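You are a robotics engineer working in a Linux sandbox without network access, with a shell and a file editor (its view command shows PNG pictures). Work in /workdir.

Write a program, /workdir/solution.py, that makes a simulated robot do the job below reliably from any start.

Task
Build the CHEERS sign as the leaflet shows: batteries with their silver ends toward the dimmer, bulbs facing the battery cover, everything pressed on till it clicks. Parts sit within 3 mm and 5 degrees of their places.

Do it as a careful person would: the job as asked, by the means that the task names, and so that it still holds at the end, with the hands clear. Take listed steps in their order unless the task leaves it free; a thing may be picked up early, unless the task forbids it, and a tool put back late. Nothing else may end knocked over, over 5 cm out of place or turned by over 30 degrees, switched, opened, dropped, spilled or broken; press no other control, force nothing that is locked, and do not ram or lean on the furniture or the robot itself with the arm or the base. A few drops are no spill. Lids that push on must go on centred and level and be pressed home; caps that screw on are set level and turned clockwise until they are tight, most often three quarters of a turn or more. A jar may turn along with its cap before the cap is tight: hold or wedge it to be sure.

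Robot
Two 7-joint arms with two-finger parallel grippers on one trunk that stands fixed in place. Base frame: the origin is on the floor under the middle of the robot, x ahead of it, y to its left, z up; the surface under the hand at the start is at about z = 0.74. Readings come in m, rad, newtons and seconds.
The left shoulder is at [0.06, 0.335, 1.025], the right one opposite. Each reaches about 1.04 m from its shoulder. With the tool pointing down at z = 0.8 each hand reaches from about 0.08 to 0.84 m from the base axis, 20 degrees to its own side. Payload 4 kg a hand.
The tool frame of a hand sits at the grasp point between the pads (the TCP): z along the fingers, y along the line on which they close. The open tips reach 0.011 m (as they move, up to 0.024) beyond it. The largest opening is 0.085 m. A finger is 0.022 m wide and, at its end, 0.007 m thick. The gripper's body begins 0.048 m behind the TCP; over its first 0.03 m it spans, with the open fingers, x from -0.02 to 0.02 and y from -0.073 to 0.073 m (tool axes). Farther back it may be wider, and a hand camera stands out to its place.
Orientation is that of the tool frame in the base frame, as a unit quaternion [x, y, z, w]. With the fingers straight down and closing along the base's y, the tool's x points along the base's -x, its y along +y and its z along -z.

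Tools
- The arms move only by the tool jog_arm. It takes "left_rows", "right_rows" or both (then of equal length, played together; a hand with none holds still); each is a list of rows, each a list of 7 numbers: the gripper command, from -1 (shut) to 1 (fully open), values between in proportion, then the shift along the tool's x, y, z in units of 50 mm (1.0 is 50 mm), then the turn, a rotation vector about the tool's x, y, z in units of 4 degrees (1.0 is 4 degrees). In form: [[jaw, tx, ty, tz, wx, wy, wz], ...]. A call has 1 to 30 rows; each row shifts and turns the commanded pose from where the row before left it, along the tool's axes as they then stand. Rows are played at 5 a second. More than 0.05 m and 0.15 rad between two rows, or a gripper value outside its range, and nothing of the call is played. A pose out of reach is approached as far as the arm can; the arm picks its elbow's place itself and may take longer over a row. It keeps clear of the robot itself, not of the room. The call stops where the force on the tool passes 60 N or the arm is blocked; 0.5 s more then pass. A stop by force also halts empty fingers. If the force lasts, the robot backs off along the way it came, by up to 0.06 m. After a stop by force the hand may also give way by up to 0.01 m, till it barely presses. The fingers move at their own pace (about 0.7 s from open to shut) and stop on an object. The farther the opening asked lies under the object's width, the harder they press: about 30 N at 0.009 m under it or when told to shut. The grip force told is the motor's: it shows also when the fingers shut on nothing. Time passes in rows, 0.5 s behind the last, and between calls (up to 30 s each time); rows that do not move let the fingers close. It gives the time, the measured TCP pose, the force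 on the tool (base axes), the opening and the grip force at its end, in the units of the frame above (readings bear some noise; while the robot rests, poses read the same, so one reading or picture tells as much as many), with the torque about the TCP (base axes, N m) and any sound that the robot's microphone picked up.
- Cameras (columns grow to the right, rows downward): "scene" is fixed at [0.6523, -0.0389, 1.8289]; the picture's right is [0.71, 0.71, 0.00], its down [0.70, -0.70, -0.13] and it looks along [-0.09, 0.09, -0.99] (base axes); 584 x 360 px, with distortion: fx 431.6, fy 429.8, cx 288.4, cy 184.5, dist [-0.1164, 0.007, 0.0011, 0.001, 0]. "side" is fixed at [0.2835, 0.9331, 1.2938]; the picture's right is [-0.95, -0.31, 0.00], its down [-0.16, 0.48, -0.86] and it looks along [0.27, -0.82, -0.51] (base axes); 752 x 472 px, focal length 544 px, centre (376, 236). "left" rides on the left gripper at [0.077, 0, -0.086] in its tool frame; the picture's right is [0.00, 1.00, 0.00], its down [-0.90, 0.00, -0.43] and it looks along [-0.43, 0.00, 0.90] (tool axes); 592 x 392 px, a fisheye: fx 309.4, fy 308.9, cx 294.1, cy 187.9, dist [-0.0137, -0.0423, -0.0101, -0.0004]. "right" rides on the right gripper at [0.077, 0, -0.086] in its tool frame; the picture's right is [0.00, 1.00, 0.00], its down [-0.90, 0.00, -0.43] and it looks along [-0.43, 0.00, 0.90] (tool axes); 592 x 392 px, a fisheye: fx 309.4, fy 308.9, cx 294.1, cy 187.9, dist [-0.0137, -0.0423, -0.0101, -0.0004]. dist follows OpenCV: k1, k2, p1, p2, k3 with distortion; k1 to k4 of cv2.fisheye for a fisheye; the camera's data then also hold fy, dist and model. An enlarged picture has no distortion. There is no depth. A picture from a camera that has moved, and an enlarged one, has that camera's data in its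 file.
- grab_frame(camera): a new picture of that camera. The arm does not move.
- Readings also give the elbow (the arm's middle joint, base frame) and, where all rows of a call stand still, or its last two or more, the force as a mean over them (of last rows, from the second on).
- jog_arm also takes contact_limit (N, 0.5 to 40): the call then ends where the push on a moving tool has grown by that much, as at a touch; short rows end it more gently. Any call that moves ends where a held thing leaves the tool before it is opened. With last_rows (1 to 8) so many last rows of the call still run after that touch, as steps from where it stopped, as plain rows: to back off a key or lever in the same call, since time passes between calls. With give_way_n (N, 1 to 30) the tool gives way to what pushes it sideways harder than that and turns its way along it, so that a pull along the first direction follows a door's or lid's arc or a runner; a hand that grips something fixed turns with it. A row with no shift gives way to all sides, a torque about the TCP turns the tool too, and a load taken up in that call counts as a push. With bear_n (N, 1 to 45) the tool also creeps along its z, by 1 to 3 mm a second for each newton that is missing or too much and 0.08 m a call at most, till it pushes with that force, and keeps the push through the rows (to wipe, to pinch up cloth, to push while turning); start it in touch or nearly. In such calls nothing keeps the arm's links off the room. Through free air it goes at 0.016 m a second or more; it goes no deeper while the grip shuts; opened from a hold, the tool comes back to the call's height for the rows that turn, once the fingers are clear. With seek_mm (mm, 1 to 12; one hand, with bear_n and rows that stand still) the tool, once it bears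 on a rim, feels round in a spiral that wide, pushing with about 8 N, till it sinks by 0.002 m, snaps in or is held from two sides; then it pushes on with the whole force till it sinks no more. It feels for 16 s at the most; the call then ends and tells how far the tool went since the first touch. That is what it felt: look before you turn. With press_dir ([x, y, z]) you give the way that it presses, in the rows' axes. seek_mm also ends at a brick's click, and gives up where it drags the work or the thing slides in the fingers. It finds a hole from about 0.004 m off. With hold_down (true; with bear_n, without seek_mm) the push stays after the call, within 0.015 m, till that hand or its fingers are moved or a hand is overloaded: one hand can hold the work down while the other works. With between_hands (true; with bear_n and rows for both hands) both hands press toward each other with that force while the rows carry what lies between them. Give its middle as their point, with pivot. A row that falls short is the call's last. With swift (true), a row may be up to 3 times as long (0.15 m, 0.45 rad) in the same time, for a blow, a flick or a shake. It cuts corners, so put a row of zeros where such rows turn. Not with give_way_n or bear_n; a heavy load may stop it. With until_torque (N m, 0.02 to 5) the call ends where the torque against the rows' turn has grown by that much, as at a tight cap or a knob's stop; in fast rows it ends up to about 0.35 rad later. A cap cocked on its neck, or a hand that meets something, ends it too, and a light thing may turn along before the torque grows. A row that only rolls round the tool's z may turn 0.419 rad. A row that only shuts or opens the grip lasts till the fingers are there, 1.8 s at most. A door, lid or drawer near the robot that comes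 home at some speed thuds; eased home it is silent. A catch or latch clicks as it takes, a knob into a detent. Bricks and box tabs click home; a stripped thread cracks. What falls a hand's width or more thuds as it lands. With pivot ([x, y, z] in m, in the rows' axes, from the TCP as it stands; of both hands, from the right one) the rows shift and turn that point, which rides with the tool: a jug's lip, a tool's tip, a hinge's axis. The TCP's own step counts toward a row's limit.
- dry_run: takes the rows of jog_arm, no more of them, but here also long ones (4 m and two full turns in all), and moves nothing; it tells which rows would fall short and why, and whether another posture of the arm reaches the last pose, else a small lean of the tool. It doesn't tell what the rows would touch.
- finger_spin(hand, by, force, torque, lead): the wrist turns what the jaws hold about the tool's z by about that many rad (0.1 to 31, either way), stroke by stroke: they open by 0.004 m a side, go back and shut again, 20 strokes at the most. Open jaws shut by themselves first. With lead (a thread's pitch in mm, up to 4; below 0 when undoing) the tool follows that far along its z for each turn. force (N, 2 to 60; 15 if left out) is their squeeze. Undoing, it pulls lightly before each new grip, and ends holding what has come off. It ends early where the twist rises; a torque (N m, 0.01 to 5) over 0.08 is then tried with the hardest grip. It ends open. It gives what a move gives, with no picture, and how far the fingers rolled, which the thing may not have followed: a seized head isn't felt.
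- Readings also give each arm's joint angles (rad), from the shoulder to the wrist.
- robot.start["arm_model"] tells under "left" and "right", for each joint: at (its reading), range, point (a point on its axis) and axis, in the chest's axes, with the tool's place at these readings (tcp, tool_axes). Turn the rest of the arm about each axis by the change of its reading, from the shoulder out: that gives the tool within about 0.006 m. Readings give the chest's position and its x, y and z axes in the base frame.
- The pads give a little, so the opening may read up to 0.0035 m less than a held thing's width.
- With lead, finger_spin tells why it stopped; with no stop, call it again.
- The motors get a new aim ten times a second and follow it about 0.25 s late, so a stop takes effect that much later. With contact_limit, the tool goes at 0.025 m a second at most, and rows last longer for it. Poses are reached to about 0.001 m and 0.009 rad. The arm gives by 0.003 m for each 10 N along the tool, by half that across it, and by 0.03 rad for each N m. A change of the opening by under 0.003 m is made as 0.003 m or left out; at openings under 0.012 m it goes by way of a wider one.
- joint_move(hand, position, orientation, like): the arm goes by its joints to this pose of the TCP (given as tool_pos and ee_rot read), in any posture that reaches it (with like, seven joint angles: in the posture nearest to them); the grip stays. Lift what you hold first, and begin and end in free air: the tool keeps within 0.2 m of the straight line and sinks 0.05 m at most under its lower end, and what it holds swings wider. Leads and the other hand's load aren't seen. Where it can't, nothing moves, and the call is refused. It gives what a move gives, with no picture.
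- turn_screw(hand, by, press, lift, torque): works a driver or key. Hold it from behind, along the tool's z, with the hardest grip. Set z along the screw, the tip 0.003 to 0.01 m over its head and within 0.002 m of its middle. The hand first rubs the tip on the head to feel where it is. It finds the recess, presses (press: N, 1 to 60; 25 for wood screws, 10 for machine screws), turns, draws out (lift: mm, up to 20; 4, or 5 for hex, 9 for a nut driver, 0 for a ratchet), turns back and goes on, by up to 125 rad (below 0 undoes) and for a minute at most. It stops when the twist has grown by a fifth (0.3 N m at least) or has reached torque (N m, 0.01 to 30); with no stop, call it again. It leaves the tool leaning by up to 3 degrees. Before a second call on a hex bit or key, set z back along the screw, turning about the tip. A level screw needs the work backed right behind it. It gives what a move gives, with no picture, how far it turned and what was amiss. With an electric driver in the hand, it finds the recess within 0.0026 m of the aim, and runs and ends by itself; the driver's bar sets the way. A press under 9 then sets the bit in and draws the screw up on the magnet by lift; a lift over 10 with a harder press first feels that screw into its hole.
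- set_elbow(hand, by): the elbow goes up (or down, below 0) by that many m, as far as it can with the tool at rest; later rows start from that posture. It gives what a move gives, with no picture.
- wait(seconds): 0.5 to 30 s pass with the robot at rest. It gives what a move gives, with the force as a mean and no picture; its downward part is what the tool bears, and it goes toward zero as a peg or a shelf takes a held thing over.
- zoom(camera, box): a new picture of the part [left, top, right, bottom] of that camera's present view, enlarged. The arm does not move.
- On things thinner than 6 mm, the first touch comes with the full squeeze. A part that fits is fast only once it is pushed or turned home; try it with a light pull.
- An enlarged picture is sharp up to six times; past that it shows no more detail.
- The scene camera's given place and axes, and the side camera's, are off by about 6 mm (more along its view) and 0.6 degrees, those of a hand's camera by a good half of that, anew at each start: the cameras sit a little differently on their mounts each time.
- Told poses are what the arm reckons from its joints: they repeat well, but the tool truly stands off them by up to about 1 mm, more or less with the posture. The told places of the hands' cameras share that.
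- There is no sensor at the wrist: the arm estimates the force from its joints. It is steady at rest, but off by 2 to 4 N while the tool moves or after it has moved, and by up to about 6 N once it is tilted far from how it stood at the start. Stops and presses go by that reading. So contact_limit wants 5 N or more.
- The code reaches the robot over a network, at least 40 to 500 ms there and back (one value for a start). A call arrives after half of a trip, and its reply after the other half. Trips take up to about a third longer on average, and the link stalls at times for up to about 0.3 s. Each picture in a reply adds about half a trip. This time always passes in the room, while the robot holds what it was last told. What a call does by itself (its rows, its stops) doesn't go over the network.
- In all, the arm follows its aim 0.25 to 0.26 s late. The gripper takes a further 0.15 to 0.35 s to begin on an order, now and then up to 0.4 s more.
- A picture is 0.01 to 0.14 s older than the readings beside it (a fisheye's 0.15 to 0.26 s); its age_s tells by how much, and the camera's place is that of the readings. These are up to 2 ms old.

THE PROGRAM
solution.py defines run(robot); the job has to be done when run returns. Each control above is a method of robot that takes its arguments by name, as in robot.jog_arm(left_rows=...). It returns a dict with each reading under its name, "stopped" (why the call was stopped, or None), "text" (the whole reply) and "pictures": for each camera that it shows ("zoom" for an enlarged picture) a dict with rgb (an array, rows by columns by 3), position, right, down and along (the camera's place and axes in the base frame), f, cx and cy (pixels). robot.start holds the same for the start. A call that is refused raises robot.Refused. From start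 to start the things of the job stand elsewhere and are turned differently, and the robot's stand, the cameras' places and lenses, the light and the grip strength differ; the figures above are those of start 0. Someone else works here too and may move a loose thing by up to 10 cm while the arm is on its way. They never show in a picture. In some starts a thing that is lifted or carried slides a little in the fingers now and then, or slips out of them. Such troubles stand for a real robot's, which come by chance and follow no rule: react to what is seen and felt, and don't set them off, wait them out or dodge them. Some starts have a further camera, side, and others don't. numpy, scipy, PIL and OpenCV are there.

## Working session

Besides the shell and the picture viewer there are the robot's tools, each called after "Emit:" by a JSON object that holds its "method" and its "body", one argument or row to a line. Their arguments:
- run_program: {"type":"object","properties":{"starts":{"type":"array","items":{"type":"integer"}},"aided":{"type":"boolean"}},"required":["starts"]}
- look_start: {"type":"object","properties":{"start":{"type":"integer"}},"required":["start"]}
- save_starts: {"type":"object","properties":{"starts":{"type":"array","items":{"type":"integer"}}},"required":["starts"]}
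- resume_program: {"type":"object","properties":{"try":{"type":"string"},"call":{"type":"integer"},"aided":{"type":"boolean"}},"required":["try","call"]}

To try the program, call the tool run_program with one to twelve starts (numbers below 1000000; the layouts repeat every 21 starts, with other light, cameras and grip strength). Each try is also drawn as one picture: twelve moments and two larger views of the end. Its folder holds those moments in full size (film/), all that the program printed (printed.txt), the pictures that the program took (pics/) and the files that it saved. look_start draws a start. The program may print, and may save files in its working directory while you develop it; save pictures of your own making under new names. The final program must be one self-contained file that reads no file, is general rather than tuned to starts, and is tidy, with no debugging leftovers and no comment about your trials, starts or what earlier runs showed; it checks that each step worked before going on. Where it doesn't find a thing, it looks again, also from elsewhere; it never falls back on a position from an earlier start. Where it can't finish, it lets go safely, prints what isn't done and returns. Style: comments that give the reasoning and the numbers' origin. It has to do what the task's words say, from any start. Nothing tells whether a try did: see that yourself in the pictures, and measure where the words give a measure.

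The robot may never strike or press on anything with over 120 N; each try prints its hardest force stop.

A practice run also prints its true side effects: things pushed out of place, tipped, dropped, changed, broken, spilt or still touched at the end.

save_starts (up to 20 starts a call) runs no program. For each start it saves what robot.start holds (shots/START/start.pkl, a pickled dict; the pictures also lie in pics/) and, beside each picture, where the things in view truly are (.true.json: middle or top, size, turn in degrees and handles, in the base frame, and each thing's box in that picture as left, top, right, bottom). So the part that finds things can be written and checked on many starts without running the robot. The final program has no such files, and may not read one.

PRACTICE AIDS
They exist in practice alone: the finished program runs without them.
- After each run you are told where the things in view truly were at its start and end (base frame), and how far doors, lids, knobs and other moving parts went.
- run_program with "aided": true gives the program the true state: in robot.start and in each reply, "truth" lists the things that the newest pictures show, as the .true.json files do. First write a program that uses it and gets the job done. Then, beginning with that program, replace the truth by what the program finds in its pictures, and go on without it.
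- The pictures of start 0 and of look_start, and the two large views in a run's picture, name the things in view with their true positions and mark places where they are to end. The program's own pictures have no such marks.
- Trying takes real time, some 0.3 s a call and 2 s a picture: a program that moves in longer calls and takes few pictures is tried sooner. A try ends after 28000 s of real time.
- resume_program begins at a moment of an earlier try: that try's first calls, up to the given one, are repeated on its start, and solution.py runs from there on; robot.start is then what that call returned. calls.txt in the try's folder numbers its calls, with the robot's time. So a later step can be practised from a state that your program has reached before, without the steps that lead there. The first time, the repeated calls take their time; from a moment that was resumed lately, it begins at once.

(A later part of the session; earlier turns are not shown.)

```bash
cd /workdir && cat src/p3_vision.py
```

```text
# ------------------------------------------------------------------------------------------
# Seeing. The shapes are drawn into a picture and compared with it: coarsely by their colours,
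# then finely by their edges.
# ------------------------------------------------------------------------------------------

# Typical colours as red, green and blue relative to the table's, in the order of the names.
SHADES = np.array([(0.9, 0.9, 0.9), (1.03, 0.82, 0.27), (0.26, 0.67, 0.39), (0.29, 0.41, 0.68),
                   (0.22, 0.22, 0.21), (0.43, 0.31, 0.24), (1.15, 1.14, 1.11), (0.7, 0.7, 0.68),
                   (0.85, 0.68, 0.46), (0.91, 0.75, 0.38), (1, 1, 1)])
# What a colour (the row) may pass for in glare or in deep shadow.
LOOKALIKES = np.eye(len(SHADES), dtype=bool)
LOOKALIKES[BLACK, GREY] = LOOKALIKES[YELLOW, TAN] = LOOKALIKES[BROWN, [BLACK, GREY, TAN]] = True
# The colour by which each kind is looked for.
SOUGHT = {YELLOW: ("C", "H", "E", "R", "S"), GREEN: ("shamrock",), BLUE: ("battery",),
          TAN: ("rest",), BLACK: ("cover",), CREAM: ("knob",)}
COLOURS = {kind: colour for colour, kinds in SOUGHT.items() for kind in kinds}


def tones(rgb):
    """Brightness, which shadows change and so counts less, and two hues, which they leave."""
    red, green, blue = np.moveaxis(np.log(rgb + 0.03), -1, 0)
    return np.stack([0.2 * (red + green + blue), red - blue, green - (red + blue) / 2], -1)


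def balanced(rgb):
    """The picture divided by the table's colour, which takes out cast, exposure and vignette."""
    rgb = rgb.astype(np.float32)
    small = cv2.resize(rgb, None, fx=0.125, fy=0.125, interpolation=cv2.INTER_AREA)
    light, pale = small.mean(2), np.ptp(small, axis=2) < 0.3 * small.max(2)
    if pale.sum() < 50:
        return rgb / max(rgb.max(), 1)
    table = pale & (light > 0.75 * np.percentile(light[pale], 90))
    white = np.median(small[table], 0)
    table &= np.ptp(small / white, axis=2) < 0.12
    weight = cv2.GaussianBlur(table.astype(np.float32), (0, 0), 7)[..., None]
    local = (cv2.GaussianBlur(small * table[..., None], (0, 0), 7) + 0.02 * white) / (weight + 0.02)
    return rgb / cv2.resize(np.maximum(local, 1), rgb.shape[1::-1])


def classify(rgb):
    """A colour name for each pixel. Glare adds white and shadow darkens, but neither changes the
    hue much: red is at -24 degrees, brown -8, tan 4, yellow 12, green 110 and blue -170."""
    red, green, blue = np.moveaxis(cv2.GaussianBlur(rgb, (0, 0), 1.0), -1, 0)
    light, warm, lime = (red + green + blue) / 3, red - blue, green - (red + blue) / 2
    hue = np.digitize(np.degrees(np.arctan2(lime, warm)), (-70, -17, -1.5, 6.5, 50, 150))
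    chroma = np.hypot(warm, lime)
    vivid = np.array([BLUE, BROWN, BROWN, TAN, YELLOW, GREEN, BLUE], np.uint8)[hue]
    # Wood is never as saturated as a letter: its chroma stays under 0.85 of its lightness. The red
    # groove in a letter's front counts as the letter; it has a chroma over 0.34, dark wood under 0.28.
    vivid[np.isin(hue, (1, 3)) & (chroma > 0.85 * light) | (vivid == BROWN) & (chroma > 0.31)] = YELLOW
    # Yellow has to be strong, since a letter also tints the table in its gaps. Glare may halve
    # that over a whole face; so does the blur along an edge, but only a few pixels wide.
    needed = 0.04 + light * np.array([0.15, 0.09, 0.09, 0.25, 0.4, 0.15, 0.15])[hue]
    washed = opened(np.isin(vivid, (YELLOW, GREEN)) & (light > 0.75) & (abs(chroma / needed - 0.85) < 0.3), 5)
    # Grey is deep shadow, or black with glare on it. Cream is 7 to 25 % lighter than the table round it.
    neutral = np.array([BLACK, GREY, TABLE], np.uint8)[np.digitize(light, (0.36, 0.62))]
    around = cv2.medianBlur(np.clip(200 * light, 0, 200).astype(np.uint8), 81) / 200
    neutral[light > 1.06 * np.maximum(around, 0.8)] = CREAM
    return np.where((chroma > needed) | washed, vivid, neutral)


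def opened(mask, pixels):
    """A mask without its parts that are thinner than so many pixels."""
    return cv2.morphologyEx(mask.astype(np.uint8), cv2.MORPH_OPEN, np.ones((pixels, pixels))) > 0


def plugged(mask, area):
    """A mask with its holes filled, up to an area in pixels."""
    _, labels, stats, _ = cv2.connectedComponentsWithStats((~mask).astype(np.uint8), connectivity=4)
    return mask | (stats[labels, cv2.CC_STAT_AREA] < area)


def grown(mask, pixels):
    disc = cv2.getStructuringElement(cv2.MORPH_ELLIPSE, (2 * pixels + 1, 2 * pixels + 1))
    return cv2.dilate(mask.astype(np.uint8), disc) > 0


def fill(canvas, outline, value):
    cv2.fillConvexPoly(canvas, np.round(outline * 16).astype(np.int32), value, shift=4)


class View:
    """One enlarged (so undistorted) picture from a hand's camera."""

    def __init__(self, picture, tool, mount, blinds):
        """The camera is taken to ride on the tool's pose, so that what it measures is true relative
        to the fingers in any posture. blinds are the robot's own solids."""
        self.tool, self.mount = tool, mount
        self.focal, self.centre = picture["f"], np.array([picture["cx"], picture["cy"]])
        self.rgb = balanced(picture["rgb"])
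        self.colours = classify(self.rgb)
        for colour in (YELLOW, GREEN):   # a bulb covers some 50 mm2, and counts as its figure
            bulb = 70 * (self.focal / (self.camera[2, 3] - TABLE_Z)) ** 2
            self.colours[plugged(self.colours == colour, bulb)] = colour
        blind = np.zeros_like(self.colours)
        for _, _, outline in self.silhouettes([(UNKNOWN, solid) for solid in blinds], np.eye(4)):
            fill(blind, outline, 1)
        self.blind = grown(blind, 3)
        self.fringe = grown(np.pad(self.blind[1:-1, 1:-1], 1, constant_values=True), 4)

    @property
    def camera(self):
        return self.tool @ self.mount.pose

    def distance(self, thing):
        return norm(thing.middle - self.camera[:3, 3])

    def pixels(self, points, pose=UPRIGHT):
        local = carry(inv(self.camera) @ pose, points)
        return self.focal * local[:, :2] / np.maximum(local[:, 2:], 1) + self.centre

    def ray(self, pixel):
        return self.camera[:3, :3] @ np.r_[(pixel - self.centre) / self.focal, 1]

    def ground(self, pixel, height):
        """Where a pixel's ray meets a level plane."""
        ray = self.ray(pixel)
        return self.camera[:3, 3] + ray * (height - self.camera[2, 3]) / min(ray[2], -1e-3)

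    def read(self, image, pixels, outside):
        column, row = np.round(pixels).astype(int).T
        inside = (column >= 0) & (row >= 0) & (column < image.shape[1]) & (row < image.shape[0])
        return np.where(inside, image[row * inside, column * inside], outside)

    def shows_whole(self, thing):
        return not self.read(self.fringe, self.pixels(thing_skin(thing.kind), thing.pose), True).any()

    def silhouettes(self, solids, pose):
        """Colour, corners and pixels of each solid's outline, the hindmost solid first."""
        seen_from = inv(self.camera) @ pose
        if solids[-1][0] == CREAM:
            solids = [(colour, corners) for colour, corners in solids
                      if colour != CREAM or (corners.mean(0) - KNOB.mean(0)) @ pose[2, :3] > 3]
        elif inv(seen_from)[2, 3] < solids[0][1][:, 2].max():
            solids = solids[::-1]
        for colour, corners in solids:
            # What lies less than 25 mm ahead of the lens is cut off.
            depth = corners @ seen_from[2, :3] + seen_from[2, 3] - 25
            front = depth > 0
            if not front.any():
                continue
            if not front.all():
                share = depth[front, None] / (depth[front, None] - depth[~front])
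                cuts = corners[front, None] + share[..., None] * (corners[~front] - corners[front, None])
                corners = np.vstack([corners[front], cuts.reshape(-1, 3)])
            local = carry(seen_from, corners)
            pixels = self.focal * local[:, :2] / local[:, 2:] + self.centre
            hull = cv2.convexHull(pixels.astype(np.float32), returnPoints=False).ravel()
            yield colour, corners[hull], pixels[hull]

    def drawing(self, things):
        """The colour that each pixel should have, and the index of the thing that it shows."""
        base = next((thing for thing in things if thing.kind == "base"), None)

        def layer(thing):
            if thing.kind == "rest":
                return 0, 0
            if thing is base or thing.kind == "cover" and thing.seat is not None:
                return 2, thing is not base
            behind = False
            if base:   # the base hides what lies beyond the face of it that is turned away
                point, eye = carry(inv(base.pose), np.array([thing.middle, self.camera[:3, 3]]))
                nearest = np.clip(point, (-225, -50, 0), (225, 50, BASE_TOP))
                behind = (eye - nearest) @ (point - nearest) < 0
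            return (1 if behind else 3), -self.distance(thing)

        colours, owners = np.zeros_like(self.colours), np.full_like(self.colours, 255)
        for thing in sorted(things, key=layer):
            for colour, _, outline in self.silhouettes(SHAPES[thing.kind], thing.pose):
                fill(colours, outline, colour)
                fill(owners, outline, things.index(thing))
        colours[self.blind], owners[self.blind] = UNKNOWN, 254
        return colours, owners

    def rim(self, thing, things, drawing):
        """Points every 2 mm along the thing's visible edges, with the edges' outward normals in
        the picture and the step in tone that is expected across them."""
        found = [(np.zeros((0, 3)), np.zeros((0, 2)), np.zeros(0, int))]
        for colour, corners, pixels in self.silhouettes(SHAPES[thing.kind], thing.pose):
            sides, steps = np.roll(corners, -1, 0) - corners, np.roll(pixels, -1, 0) - pixels
            run = np.r_[0, np.cumsum(norm(sides))]
            marks = np.arange(1, run[-1], 2.0)
            side = np.searchsorted(run, marks) - 1
            points = corners[side] + sides[side] * ((marks - run[side]) / norm(sides[side]))[:, None]
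            normals = steps[side] @ [[0, -1], [1, 0]] / (norm(steps[side])[:, None] + 1e-9)
            found.append((points, normals, np.full(len(side), colour)))
        points, normals, inner = map(np.concatenate, zip(*found))
        colours, owners = drawing
        pixels = self.pixels(points, thing.pose)
        outer = self.read(colours, pixels + 2.5 * normals, UNKNOWN)
        keep = ((self.read(colours, pixels - 2 * normals, UNKNOWN) == inner) & (inner != UNKNOWN)
                & (self.read(owners, pixels - 2 * normals, 255) == things.index(thing))
                & (outer != inner) & (outer != UNKNOWN)
                & ~((inner == GREY) & (outer == TABLE)))   # grey on the table looks like shadow
        if thing.kind == "base":
            # A side that is seen within 20 degrees of edge-on mirrors the table, and hides its lower edge.
            side = ((pixels - self.pixels(points + (0, 0, BASE_TOP), thing.pose)) * normals).sum(1)
            keep &= (points[:, 2] > 2) | (side * self.distance(thing) > 9 * self.focal)
        return points[keep], normals[keep], tones(SHADES[inner[keep]]) - tones(SHADES[outer[keep]])

    def edges(self, pixels, normals, contrast, span):
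        """How far along its normal each edge truly lies, within span pixels; nan if unseen."""
        if not len(pixels):
            return np.zeros(0)
        steps = np.arange(-span - 3, span + 4)
        grid = (pixels[:, None] + steps[:, None] * normals[:, None]).astype(np.float32)
        along = (normals @ [[0, 1], [-1, 0]]).astype(np.float32)[:, None]
        profile = sum(cv2.remap(self.rgb, grid + k * along, None, cv2.INTER_LINEAR,
                                borderMode=cv2.BORDER_REPLICATE) for k in (-1, 0, 1)) / 3
        tone = np.einsum("nsc,nc->ns", tones(profile), contrast) / norm(contrast)[:, None] ** 2
        drop = tone[:, 1:-5] + tone[:, 2:-4] - tone[:, 4:-2] - tone[:, 5:-1]
        best = np.argmax(np.sqrt(np.maximum(drop, 0)) * (1 - 0.3 * (steps[3:-3] / span) ** 2), 1)
        # The fraction of a pixel comes from the plain colours: the logarithm would bias it.
        rows = np.arange(len(pixels))
        window = profile[rows[:, None], best[:, None] + np.arange(7)]
        slope = np.einsum("nsc,nc->ns", np.diff(window, axis=1), window[:, -1] - window[:, 0])
        slope = np.maximum(slope, 1e-6) ** 2
        offset = best - span + slope @ np.arange(-2.5, 3) / slope.sum(1)
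        return np.where(drop[rows, best] > 0.4, offset, np.nan)

    def judge(self, thing, things):
        """The share of the thing that is in sight, and how well the picture bears it out (0..1)."""
        colours, owners = drawing = self.drawing(things)
        mine = owners == things.index(thing)
        probes = self.pixels(skin(*BOUNDS[thing.kind], 12), thing.pose)
        in_sight = np.isin(self.read(owners, probes, 254), (255, things.index(thing))).mean()
        points, normals, contrast = self.rim(thing, things, drawing)
        if len(points) < 8:
            return 0.0, 0.0
        pixels = self.pixels(points, thing.pose)
        slack = 1 + 0.8 * self.focal / self.distance(thing)
        on_edge = np.mean(abs(self.edges(pixels, normals, contrast, int(slack) + 2)) < slack)
        # Its colours must be where they are drawn, and not in its gaps: a C also fits on an E.
        box = np.zeros_like(colours)
        for _, _, outline in self.silhouettes([(UNKNOWN, block(*BOUNDS[thing.kind]))], thing.pose):
            fill(box, outline, 1)
        telling = mine & ~np.isin(colours, (GREY, UNKNOWN, BRASS))
        spilt = (box > 0) & (owners == 255) & (self.colours == YELLOW)
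        coloured = (telling & LOOKALIKES[colours, self.colours]).sum() / max((telling | spilt).sum(), 1)
        return in_sight, min(coloured, on_edge + 0.15)

    def presence(self, thing, things):
        """The share of a thing's main colour that is there, whatever its outline."""
        colours, owners = self.drawing(things)
        mine = (owners == things.index(thing)) & (colours == COLOURS[thing.kind])
        return LOOKALIKES[colours, self.colours][mine].sum() / max(mine.sum(), 1)

    def silver_ridge(self, pose):
        """How much lighter than both its flanks a battery's silver end is: 0.1 to 1 if it is
        there, and about 0 for the bare table, even in a shadow."""
        across = np.cross(pose[:3, 2], pose[:3, 3] - self.camera[:3, 3])
        offsets = np.arange(-9, 9.1, 0.5)[:, None] * across / norm(across)
        grid = np.array([self.pixels(pose[:3, 3] + z * pose[:3, 2] + offsets) for z in range(14, 23)])
        if self.read(self.blind, grid[:, 10:-10].reshape(-1, 2), True).any():
            return np.nan
        light = np.log(np.median(cv2.remap(self.rgb.mean(2), grid.astype(np.float32), None, cv2.INTER_LINEAR,
                                           borderMode=cv2.BORDER_REPLICATE), 0) + 0.03)
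        flanks = np.maximum(np.minimum.accumulate(light), np.minimum.accumulate(light[::-1])[::-1])
        return (light - flanks)[7:-7].max()

    def whiteness(self, points, pose):
        image = np.where(self.blind, np.nan, cv2.GaussianBlur(self.rgb.min(2), (0, 0), 1) + 0.01)
        return self.read(image, self.pixels(points, pose), np.nan)

    def right_way_round(self, thing):
        """1 if the thing is the way round that its pose has it, -1 if its marking is on the other
        side, 0 if this view doesn't tell."""
        if thing.kind == "battery":
            lead = self.silver_ridge(thing.pose) - self.silver_ridge(thing.pose @ REVERSALS["battery"])
            return int(lead > 0.06) - int(lead < -0.06)
        if thing.kind not in (*FIGURES, "knob"):
            return 1
        eye = (self.camera[:3, 3] - thing.middle) @ thing.pose[:3, :3] / self.distance(thing)
        if thing.kind == "knob":
            # Its top is plain, while the shaft's hole makes the middle of its underside dark.
            end = [BOUNDS["knob"][2, int(eye[2] > 0)]]
            middle, ring = (self.whiteness(rod(2, (0, 0), radius, end), thing.pose) for radius in (1.5, 7.5))
            shade = np.percentile(middle, 25) / np.median(ring)
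            return int(np.sign(eye[2])) * (abs(eye[2]) > 0.45) * (int(shade > 0.9) - int(shade < 0.75))
        # Seen from more than 50 degrees aside, a letter's thickness hides its gaps.
        if abs(eye[1]) < 0.65 or thing.kind not in BULB_LINES:
            return int(abs(eye[1]) >= 0.65)
        # A bulb is three times as white as the face above and below it. Glare on a plain back is smooth.
        face = np.array([(x, BODY[int(eye[1] > 0)], z) for x, z in BULB_LINES[thing.kind]])
        spot, above, below = (self.whiteness(face + (0, 0, dz), thing.pose) for dz in (0, 5.5, -5.5))
        peaks = spot / np.maximum(above, below)
        if np.isnan(peaks).mean() > 0.3:
            return 0
        dotted = np.nanpercentile(peaks, 90)
        return -int(np.sign(eye[1])) * (int(dotted > 1.7) - int(dotted < 1.15))


@dataclass
class Freedom:
    """Lets adjust() move an item's pose; spread is the expected error along and about the
    axes of frame, in mm and degrees."""
    item: object
    frame: np.ndarray
    spread: tuple


def sliding(thing, mm=20.0, degrees=20.0):
    return Freedom(thing, shift(*thing.middle), (mm, mm, 0, 0, 0, degrees))


def adjust(views, things, freedoms, spans):
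    """Move poses till their edges lie on the pictures' edges, seeking these over ever smaller
    spans (in mm). Returns the mean miss in pixels, with misses capped at 2."""
    starts = [freedom.item.pose for freedom in freedoms]
    spread = np.concatenate([freedom.spread for freedom in freedoms]).astype(float)
    free = np.flatnonzero(spread)
    movers = [freedom.item for freedom in freedoms if freedom.item in things]
    riders = [(thing, base) for base in movers if base.kind == "base"
              for thing in things if thing.seat is not None]
    movers += [thing for thing, _ in riders]

    def apply(values):
        steps = np.zeros(len(spread))
        steps[free] = values * spread[free]
        for freedom, start, step in zip(freedoms, starts, steps.reshape(-1, 6)):
            freedom.item.pose = freedom.frame @ twist(step) @ inv(freedom.frame) @ start
        for thing, base in riders:
            thing.pose = base.pose @ thing.seat

    def misses(values):
        apply(values)
        return np.concatenate([(view.pixels(points, thing.pose) * normals).sum(1) - found
                               for view, thing, points, normals, found, _ in matches])

    values = np.zeros(len(free))
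    for span in spans:
        matches = []
        for view in views:
            drawing = view.drawing(things)
            for thing in movers:
                points, normals, contrast = view.rim(thing, things, drawing)
                pixels = view.pixels(points, thing.pose)
                reach = int(np.clip(span * view.focal / view.distance(thing), 2, 60))
                found = (pixels * normals).sum(1) + view.edges(pixels, normals, contrast, reach)
                matches.append((view, thing, points, normals, found, np.full(len(found), reach)))
        scale = np.maximum(0.7, np.concatenate([match[-1] for match in matches]) / 4)
        miss = misses(values)
        seen = np.isfinite(miss)
        slopes = np.array([misses(values + 1e-4 * step) - miss for step in np.eye(len(free))]).T[seen] * 1e4
        change = np.zeros(len(free))
        for _ in range(6):
            # Neighbouring points err alike, so each counts as if it were three times as noisy.
            weight = 1 / (scale[seen] ** 2 + (miss[seen] + slopes @ change) ** 2) / 9
            change = -np.linalg.solve(slopes.T * weight @ slopes + np.eye(len(free)),
                                      slopes.T * weight @ miss[seen] + values)
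        values = values + change
        miss = misses(values)
    return np.fmin(abs(miss), 2).mean() if len(miss) else 2.0


def best_matches(view, evidence, blob, rests, count=7):
    """Things that cover a blob of pixels, each with its score relative to the first and best.
    evidence names each pixel's colour, or UNKNOWN; rests gives the kinds and poses to be tried."""
    rows, columns = np.nonzero(blob)
    centre, first = np.array([columns.mean(), rows.mean()]), next(iter(rests))
    spot = view.ground(centre, TABLE_Z + min(Thing(first, rest).middle[2] for rest in rests[first]))
    size = view.focal * LENGTHS[first] / norm(spot - view.camera[:3, 3])
    zoom = 40 / size   # the thing is drawn some 40 pixels long, on a square of 80
    margin = int(np.clip(zoom * max(np.ptp(rows), np.ptp(columns)) / 2 - 10, 8, 40))
    side = 80 + 2 * margin
    patch = cv2.warpAffine(evidence, np.c_[zoom * np.eye(2), side / 2 - zoom * centre], (side, side),
                           flags=cv2.INTER_NEAREST, borderValue=UNKNOWN)
    names = sorted({colour for colour, _ in SHAPES[first]} - {GREY, UNKNOWN})
    votes = np.dstack([np.select([patch == name, (patch == GREY) & (name == BLACK), patch == UNKNOWN],
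                                 [1, 0.2, -0.1], -1) for name in names]).astype(np.float32)

    def trial(kind, rest, yaw, at):
        pose = shift(at[0], at[1], TABLE_Z) @ turn("z", yaw) @ rest
        middle = Thing(kind, pose).middle
        origin = view.pixels(middle)[0]
        sketch = np.zeros((80, 80), np.uint8)
        for colour, _, outline in view.silhouettes(SHAPES[kind], pose):
            fill(sketch, zoom * (outline - origin) + 40, colour)
        template = np.dstack([sketch == name for name in names]).astype(np.float32)
        _, score, _, where = cv2.minMaxLoc(cv2.matchTemplate(votes, template, cv2.TM_CCORR))
        return score, kind, rest, yaw, view.ground(centre + (np.array(where) - margin) / zoom, middle[2])

    def score(result):
        return result[0]

    coarse = []
    for kind, poses in rests.items():
        for rest in poses:
            at = view.ground(centre, TABLE_Z + Thing(kind, rest).middle[2])
            period = SYMMETRY.get(kind, 360) if abs(rest[2, 2]) > 0.99 else 360
            for yaws in np.array_split(np.arange(0, period, 12), 2):
                coarse.append(max((trial(kind, rest, yaw, at) for yaw in yaws), key=score))
    fine = sorted((max((trial(kind, rest, yaw + more, at) for more in range(-9, 10, 3)), key=score)
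                   for _, kind, rest, yaw, at in sorted(coarse, key=score)[-count:]), key=score, reverse=True)
    return [(points / max(fine[0][0], 1), Thing(kind, shift(at[0], at[1], TABLE_Z) @ turn("z", yaw) @ rest))
            for points, kind, rest, yaw, at in fine]
```

```bash
cd /workdir && cat src/p4_table.py src/p5_arm.py
```

```text
def centroid(blob):
    return np.argwhere(blob).mean(0)[::-1]


def crossing(rays):
    """The point that is nearest to some rays, each given by its origin and its direction."""
    across = [np.eye(3) - np.outer(along, along) / (along @ along) for _, along in rays]
    return np.linalg.lstsq(sum(across), sum(part @ origin for part, (origin, _) in zip(across, rays)))[0]


def sighted_leaflet(first, second, base):
    """The leaflet, from its print as matched between two views; None if it isn't seen."""
    sift = cv2.SIFT_create(3000)
    (marks_1, looks_1), (marks_2, looks_2) = (
        sift.detectAndCompute(np.clip(180 * view.rgb.mean(2), 0, 255).astype(np.uint8),
                              (~view.blind).astype(np.uint8)) for view in (first, second))
    if min(len(marks_1), len(marks_2)) < 2:
        return None
    points = []
    for match, runner_up in cv2.BFMatcher().knnMatch(looks_1, looks_2, k=2):
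        if match.distance < 0.8 * runner_up.distance:
            eyes = np.array([view.camera[:3, 3] for view in (first, second)])
            rays = np.array([first.ray(marks_1[match.queryIdx].pt), second.ray(marks_2[match.trainIdx].pt)])
            lengths = np.linalg.lstsq(np.c_[rays[0], -rays[1]], eyes[1] - eyes[0])[0]
            ends = eyes + lengths[:, None] * rays
            if norm(ends[0] - ends[1]) < 3:
                points.append(ends.mean(0) - base.pose[:3, 3])
    # It stands behind the base, and is the only thing there that is higher than the parts.
    x, y, z = np.reshape(points, (-1, 3)).T
    foot = x - z * np.tan(np.radians(27))
    keep = (z > 35) & (z < 280) & (foot > 120) & (foot < 450) & (abs(y) < 400)
    for tolerance in (50, 25, 12):
        if keep.sum() < 12:
            return None
        line = np.polyfit(y[keep], foot[keep], 1)
        keep &= abs(np.polyval(line, y) - foot) < tolerance
    level = y + line[0] * z * np.tan(np.radians(27))
    middle = np.percentile(level[keep], (1, 99)).mean()
    return Thing("leaflet", shift(*base.pose[:2, 3], TABLE_Z) @ shift(np.polyval(line, middle), middle)
                 @ turn("z", -90 - np.degrees(np.arctan(line[0]))))


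class Table:
    """What is known about the things on the table. Every picture brings it up to date."""

    # The least and greatest area, in mm2, of a blob that is followed up: from about a third of
    # the thing's own, to several things in a heap. Large cream blobs are just light on the table.
    AREAS = {TAN: (1500, 9000), YELLOW: (400, 15000), GREEN: (350, 6000), BLUE: (180, 2500),
             BLACK: (2200, 16000), CREAM: (170, 700)}
    # Matches as View.judge() gives them: a right pose scores about 0.9, a wrong one under 0.5.
    SURE, LIKELY = 0.8, 0.6

    def __init__(self, kinds):
        self.wanted = Counter(kinds)   # the parts that are still to be fitted
        self.things = []
        self.base = None
        self.carried = None   # the thing that is in a hand
        self.last_seen = {}   # for each kind, where one went missing
        self.puzzles = []     # colour and place of each blob that nothing explains well

    def loose(self, kind=None):
        return [thing for thing in self.things if thing.kind in PINCHES and thing.seat is None
                and kind in (None, thing.kind)]

    def lacking(self):
        """The kinds of which fewer are known than are still wanted."""
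        return self.wanted - Counter(thing.kind for thing in self.loose() if thing.match > self.LIKELY)

    def forget(self, thing):
        self.things.remove(thing)
        self.last_seen[thing.kind] = thing.middle

    def fix(self, thing, seat):
        """From now on a part rides with the base. The batteries vanish under their cover."""
        thing.seat, thing.match = seat, 1
        self.wanted[thing.kind] -= 1
        if thing.kind == "cover":
            self.things = [other for other in self.things if other.kind != "battery"]
        self.carry_fitted()

    def carry_fitted(self):
        for thing in self.things:
            if thing.seat is not None:
                thing.pose = self.base.pose @ thing.seat

    def find_base(self, view):
        """Take the base from a view that shows all of it. Returns whether it was there."""
        for blob in self.blobs(view, view.colours == BROWN, (8000, 70000), whole=False)[:3]:
            evidence = np.where(view.blind, UNKNOWN, view.colours).astype(np.uint8)
            _, base = best_matches(view, evidence, blob, {"base": RESTS["base"]})[0]
            scene = [base] + [replace(thing, pose=base.pose @ thing.seat)
                              for thing in self.things if thing.seat is not None]
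            adjust([view], scene, [Freedom(base, shift(*base.middle), (30, 30, 5, 0, 0, 10))],
                   (15, 10, 6, 3, 2))
            in_sight, match = view.judge(base, scene)
            if in_sight > 0.7 and match > self.LIKELY:
                if self.base is None:
                    self.base = base
                    self.things.append(base)
                self.base.pose = raised(base.pose, TABLE_Z - base.pose[2, 3])
                self.carry_fitted()
                return True
        return False

    def follow_base(self, view):
        """Measure the base again where it shows. Returns False if it has gone from its place."""
        if view.judge(self.base, self.things)[0] < 0.08 or view.distance(self.base) > 600:
            return True
        before = self.base.pose
        adjust([view], self.things, [sliding(self.base, 4, 1)], (9, 5, 3, 1.5, 1))
        in_sight, match = view.judge(self.base, self.things)
        if match < self.LIKELY:
            self.base.pose = before
        self.carry_fitted()
        return match > 0.5 or in_sight < 0.12

    def update(self, view):
        """Measure the loose things in sight, forget those that have gone, and add new ones."""
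        doubted = []
        for thing in sorted(self.things, key=view.distance):
            if (thing.kind not in COLOURS or thing.seat is not None or thing is self.carried
                    or not self.well_placed(view, thing.middle) or view.judge(thing, self.things)[0] < 0.7):
                continue
            pose, match = thing.pose, thing.match
            self.measure(view, thing)
            if thing.match < self.LIKELY:
                thing.pose = pose
                if view.presence(thing, self.things) < 0.3:
                    self.forget(thing)
                    continue
            if not view.shows_whole(thing):
                thing.match = max(thing.match, match)
            elif thing.match < self.SURE:
                self.things.remove(thing)
                doubted.append(thing)
        known, counts = len(self.things), self.wanted + Counter(["rest"])
        for colour, kinds in SOUGHT.items():
            kinds = [kind for kind in kinds if counts[kind]]
            # Light and shade can mimic the knob and the cover, so they are sought only while in doubt.
            if kinds and not (colour in (CREAM, BLACK) and any(it.match > 0.75 for it in self.loose(*kinds))):
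                self.discover(view, colour, kinds)
        # What fits poorly is kept, as something is there, unless a thing that fits clearly better has
        # been found in its place, in a view that can tell the two apart.
        newcomers = self.things[known:]
        for thing in doubted:
            rivals = [new for new in newcomers if new in self.things
                      and norm(new.middle - thing.middle) < 0.6 * min(LENGTHS[new.kind], LENGTHS[thing.kind])]
            firm = thing.sided and thing.match > self.LIKELY
            if not any(new.match > thing.match + 0.05 and (new.sided or not firm) for new in rivals):
                self.things = [other for other in self.things if other not in rivals] + [thing]
        # A doubtful thing that is one more than the kit has is a mistake.
        for thing in sorted(self.things, key=lambda thing: -thing.match):
            if thing.kind in COLOURS and thing.seat is None:
                counts[thing.kind] -= 1
                if counts[thing.kind] < 0 and thing.match < 0.72 and thing is not self.carried:
                    self.things.remove(thing)

    @staticmethod
    def well_placed(view, point):
        """Near enough, and seen steeply enough, to tell a part by its outline."""
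        line = view.camera[:3, 3] - point
        return norm(line) < 600 and line[2] > (0.45 if norm(line) < 280 else 0.6) * norm(line)

    def measure(self, view, thing):
        """One picture tells heights and slopes badly, so a thing is taken to lie flat on what is
        under it, till several views show otherwise."""
        on_base = not thing.askew and self.settle(view, thing)
        adjust([view], self.things, [sliding(thing)], (6, 3, 1.5, 1))
        thing.match = min(view.judge(thing, self.things)[1], 0.7 if on_base else 1)   # little is flat there
        self.tell_side(view, thing)

    @staticmethod
    def tell_side(view, thing):
        """The views vote on which way round a thing is; the nearer one is, the more it counts."""
        thing.sided += view.right_way_round(thing) * (200 / view.distance(thing)) ** 2
        if thing.sided < 0:
            thing.pose, thing.sided = thing.pose @ REVERSALS[thing.kind], -thing.sided

    def support(self, thing):
        """The height of what a thing is over: the table, the cell rest or the base."""
        for height, kind in ((BASE_TOP, "base"), (BOUNDS["rest"][2, 1], "rest")):
            for other in self.things:
                if other.kind == kind and thing.kind != "rest":
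                    points = carry(inv(other.pose) @ thing.pose, thing_skin(thing.kind))
                    if (abs(points[:, :2]) < BOUNDS[kind][:2, 1] - 3).all(1).mean() > 0.12:
                        return height
        return 0

    def settle(self, view, thing):
        """Move a thing onto its support along the line of sight, so that it keeps its place in the
        picture. Returns whether that is the base."""
        line, floor = view.camera[:3, 3] - thing.middle, self.support(thing)
        thing.pose = shift(*line * (TABLE_Z + floor - thing.bottom) / line[2]) @ thing.pose
        return floor == BASE_TOP

    def blobs(self, view, mask, areas, whole=True):
        """Patches of a mask that lie on the table, the largest first."""
        _, labels, stats, centres = cv2.connectedComponentsWithStats(opened(mask, 3).astype(np.uint8))
        found = []
        for label in 1 + np.argsort(-stats[1:, cv2.CC_STAT_AREA]):
            spot = view.ground(centres[label], TABLE_Z + 12)
            area = stats[label, cv2.CC_STAT_AREA] * (norm(spot - view.camera[:3, 3]) / view.focal) ** 2
            if areas[0] < area < areas[1] and (self.base is None or self.covers(spot)):
                blob = labels == label
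                if not whole or self.well_placed(view, spot) and not (blob & view.fringe).any():
                    found.append(blob)
        return found

    def covers(self, point):
        """The table's top reaches about 350 before the base and 660 to each side. What stands
        more than 380 behind it is out of reach, and no part of the kit."""
        x, y = point[:2] - self.base.pose[:2, 3]
        return -340 < x < 380 and abs(y) < 640

    def evidence(self, view, colour):
        """The picture's colours, with UNKNOWN wherever the known things account for them. Only the
        base and the rest are so dull that black or cream on them means anything."""
        drawn, owners = view.drawing(self.things)
        beneath = [i for i, thing in enumerate(self.things)
                   if thing.kind in ("base", "rest") or colour not in (BLACK, CREAM)]
        covered = (np.isin(owners, beneath) & ~grown(np.isin(drawn, (colour, BRASS, UNKNOWN)), 3)
                   & ~LOOKALIKES[drawn, view.colours] | (drawn == BROWN) & (view.colours == BLACK))
        return np.where(grown(owners != 255, 2) & ~covered, UNKNOWN, view.colours).astype(np.uint8)

    def discover(self, view, colour, kinds):
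        tried = np.zeros_like(view.blind)
        for _ in range(12):
            evidence = self.evidence(view, colour)
            blobs = self.blobs(view, (evidence == colour) & ~tried, self.AREAS[colour])
            if not blobs:
                return
            best, best_merit = None, 0
            for score, thing in best_matches(view, evidence, blobs[0], {kind: RESTS[kind] for kind in kinds})[:5]:
                if score > best_merit:
                    self.things.append(thing)
                    self.measure(view, thing)
                    in_sight = view.judge(thing, self.things)[0]
                    self.things.remove(thing)
                    if in_sight > 0.6 and thing.match > self.LIKELY and score * thing.match > best_merit:
                        best, best_merit = thing, score * thing.match
            if best:
                self.things.append(best)
            else:
                tried |= blobs[0]
            if not best or best.match < self.SURE:
                self.puzzles.append((colour, view.ground(centroid(blobs[0]), TABLE_Z + BASE_TOP)))

    def reconstruct(self, views, kind, place):
        """Make out a thing in any pose at all, from views of a place from different sides."""
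        colour = COLOURS[kind]
        doubted = [thing for thing in self.loose() if COLOURS[thing.kind] == colour
                   and thing.match < self.SURE and norm(thing.middle - place) < 50]
        self.things = [thing for thing in self.things if thing not in doubted]
        sightings = []
        for view in views:
            evidence = self.evidence(view, colour)
            blobs = self.blobs(view, evidence == colour, np.multiply(self.AREAS[colour], (0.4, 2)), whole=False)
            blobs = [blob for blob in blobs if norm(view.ground(centroid(blob), place[2]) - place) < 70]
            if blobs:
                sightings.append((view, evidence, blobs[0]))
        candidates = list(doubted)
        if len(sightings) > 1:
            middle = crossing([(view.camera[:3, 3], view.ray(centroid(blob))) for view, _, blob in sightings])
            level = shift(z=np.clip(middle[2] - TABLE_Z, 7, 100))
            poses = {kind: [level @ pose @ shift(*-BOUNDS[kind].mean(1)) for pose in attitudes(kind)]}
            for sighting in sorted(sightings, key=lambda sighting: -sighting[2].sum())[:2]:
                candidates += [thing for _, thing in best_matches(*sighting, poses, 16)[:8]]
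        for thing in candidates:
            scene = self.things + [thing]
            adjust(views, scene, [Freedom(thing, shift(*thing.middle), (8, 8, 8, 15, 15, 15))], (9, 6, 4, 2, 1.5))
            shares, matches = np.transpose([view.judge(thing, scene) for view in views])
            thing.match = shares @ matches / max(shares.sum(), 1.2)
        best = max(candidates, key=lambda thing: thing.match, default=None)
        if best and best.match > self.LIKELY:
            self.things.append(best)
            for view in views:
                self.tell_side(view, best)
            self.lay_flat(best)
            best.examined = True

    def lay_flat(self, thing):
        """Within 3 mm at its ends, or 5 degrees, of lying flat, a thing does lie flat."""
        thing.askew, tolerance = True, max(5, np.degrees(6 / LENGTHS[thing.kind]))
        for rest, twin in itertools.product(RESTS[thing.kind], twins(thing.kind)):
            up = (thing.pose @ twin)[2, :3]
            if angle(up, rest[2, :3]) < tolerance and thing.bottom < TABLE_Z + 3:
                yaw = untwist(thing.pose @ twin @ inv(rest))[5]
                thing.pose, thing.askew = shift(*thing.middle[:2], TABLE_Z) @ turn("z", yaw) @ rest, False
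                return


# ------------------------------------------------------------------------------------------
# An arm: its geometry, and the robot's controls in terms of poses.
# ------------------------------------------------------------------------------------------

class Setback(Exception):
    """A step did not work; the job looks again and plans anew."""


class Impasse(Exception):
    """Nothing is left to try."""


@dataclass
class Mount:
    pose: np.ndarray   # a camera's, in the tool's frame


class Arm:
    # The left arm as robot.start["arm_model"] describes it; the right arm is its mirror image.
    SHOULDER = np.array([60.0, 330.0, 1025.0])
    UPPER_ARM = np.array([0.0, 11.8, 420.8])
    FOREARM = np.array([0.0, -13.0, 314.3])
    HAND = 309.5
    # The joints' ranges, less 0.2 rad for jog_arm to work in. The elbow (4th) and the wrist
    # (6th) also stay a little bent, since a straight one can't follow a line.
    LOWEST = np.array([-2.85, -2.0, -2.85, 0.35, -2.85, 0.3, -2.85])
    HIGHEST = np.array([2.85, 2.0, 2.85, 2.33, 2.85, 1.88, 2.85])
    SWIVELS = np.linspace(-1.2, 1.2, 13)   # the third joint's angles that are tried

    def __init__(self, robot, side):
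        self.robot, self.side = robot, side
        self.mirror = np.diag([1.0, 1.0 if side == "left" else -1.0, 1.0, 1.0])
        self.shoulder = self.mirror[:3, :3] @ self.SHOULDER
        self.opening = 85.0    # as last asked for
        self.clicked = False   # whether a click has been heard since this was last cleared
        self.note(robot.start)
        picture = robot.start["pictures"][side]
        camera = shift(*1000 * np.array(picture["position"]))
        camera[:3, :3] = Rotation.from_matrix(np.c_[picture["right"], picture["down"], picture["along"]]).as_matrix()
        self.mount = Mount(inv(self.pose) @ camera)

    def note(self, reply):
        self.pose = shift(*1000 * np.array(reply[f"{self.side}_tool_pos"]))
        self.pose[:3, :3] = Rotation.from_quat(reply[f"{self.side}_ee_rot"]).as_matrix()
        self.joints = np.array(reply[f"{self.side}_joint angles"])
        self.width = 1000 * reply[f"{self.side}_width"]
        self.clicked |= bool(re.search(r"^heard.*(snap|click)", reply.get("text", ""), re.MULTILINE))
        return reply

    def chain(self, joints):
        """For rows of joint angles: the tool's poses, and ten points along the arm's links."""
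        q = np.atleast_2d(joints).T
        upper = spin(2, -q[0]) @ spin(1, q[1])
        lower = upper @ spin(2, q[2]) @ spin(1, q[3])
        tools = np.tile(np.eye(4), (q.shape[1], 1, 1))
        tools[:, :3, :3] = lower @ spin(2, q[4]) @ spin(1, q[5]) @ spin(2, q[6] + np.pi)
        links = np.stack([upper @ self.UPPER_ARM, lower @ self.FOREARM, self.HAND * tools[:, :3, 2]], 1)
        points = self.SHOULDER + np.clip(np.arange(10)[:, None] / 3 - np.arange(3), 0, 1) @ links
        tools[:, :3, 3] = points[:, -1]
        return self.mirror @ tools @ self.mirror, points @ self.mirror[:3, :3]

    def postures(self, tool):
        """Joint angles that give a tool pose, a row for each of SWIVELS; nan where none do."""
        tool, q3 = self.mirror @ tool @ self.mirror, self.SWIVELS
        wrist = tool[:3, 3] - self.HAND * tool[:3, 2] - self.SHOULDER
        (_, a1, l1), (_, a2, l2) = self.UPPER_ARM, self.FOREARM
        # The wrist's distance fixes the elbow, its height the second joint, its bearing the first.
        straight, aside = 2 * l1 * l2, 2 * a1 * l2 * np.sin(q3)
        rest = wrist @ wrist - a1 ** 2 - a2 ** 2 - l1 ** 2 - l2 ** 2 - 2 * a1 * a2 * np.cos(q3)
        with np.errstate(invalid="ignore"):
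            q4 = np.arctan2(aside, straight) + np.arccos(rest / np.hypot(straight, aside))
            elbow = spin(2, q3) @ spin(1, q4)
            span = elbow @ self.FOREARM + self.UPPER_ARM
            q2 = np.arccos(wrist[2] / np.hypot(span[:, 0], span[:, 2])) - np.arctan2(span[:, 0], span[:, 2])
        span = np.einsum("nij,nj->ni", spin(1, q2), span)
        q1 = np.arctan2(span[:, 1], span[:, 0]) - np.arctan2(wrist[1], wrist[0])
        hand = np.swapaxes(spin(2, -q1) @ spin(1, q2) @ elbow, 1, 2) @ tool[:3, :3]
        joints = np.c_[q1, q2, q3, q4, np.arctan2(hand[:, 1, 2], hand[:, 0, 2]),
                       np.arccos(np.clip(hand[:, 2, 2], -1, 1)), np.arctan2(-hand[:, 2, 1], hand[:, 2, 0])]
        joints[~((joints > self.LOWEST) & (joints < self.HIGHEST)).all(1)] = np.nan
        return joints

    def solids(self, whole):
        """What of this arm can block a camera's view: the fingers alone, or all of it."""
        tip = fingertip(self.width)
        boxes = finger_boxes(self.width, tip) + hand_boxes(self.width, tip)[:None if whole else 3]
        solids = [carry(self.pose, block(*box)) for box in boxes]
        if whole:
            points, cube = self.chain(self.joints)[1][0], block(*[(-60, 60)] * 3)
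            solids += [np.vstack([a + cube, b + cube]) for a, b in zip(points[:8], points[1:9])]
        return solids

    def play(self, steps, **options):
        """Rows from steps of three shifts in mm and a turn in degrees, in the tool's axes."""
        rows = [[self.opening / 42.5 - 1, *np.divide(step, (50, 50, 50, 4, 4, 4))] for step in steps]
        return self.note(self.robot.jog_arm(**{f"{self.side}_rows": np.array(rows).tolist()}, **options))

    def jog(self, goal, stride=20.0, **options):
        """Go straight to a pose, from the measured one, in rows of about stride mm."""
        way = untwist(inv(self.pose) @ goal)
        count = int(np.clip(np.ceil(max(norm(way[:3]) / stride, norm(way[3:]) / 5)), 1, 30))
        turned = Rotation.from_rotvec(np.outer(np.arange(count) / -count, way[3:]), degrees=True)
        return self.play(np.c_[turned.apply(way[:3]), np.tile(way[3:], (count, 1))] / count, **options)

    def swing(self, joints):
        """Go to a posture by turning all joints evenly. With a load, joint_move refuses some long
        ways but takes their halves."""
        tool = self.chain(joints)[0][0]
        try:
            return self.note(self.robot.joint_move(
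                hand=self.side, position=(tool[:3, 3] / 1000).tolist(),
                orientation=Rotation.from_matrix(tool[:3, :3]).as_quat().tolist(), like=joints.tolist()))
        except self.robot.Refused:
            if abs(joints - self.joints).max() < 0.3:
                raise
        reply = self.swing((self.joints + joints) / 2)
        return reply if reply["stopped"] else self.swing(joints)

    def set_opening(self, opening):
        self.opening = float(np.clip(opening, 0, 85))
        self.play([np.zeros(6)])

    def press(self, force, **options):
        """Push straight down for 2 s."""
        self.play(np.zeros((10, 6)), bear_n=force, press_dir=(-self.pose[2, :3]).tolist(), **options)
```

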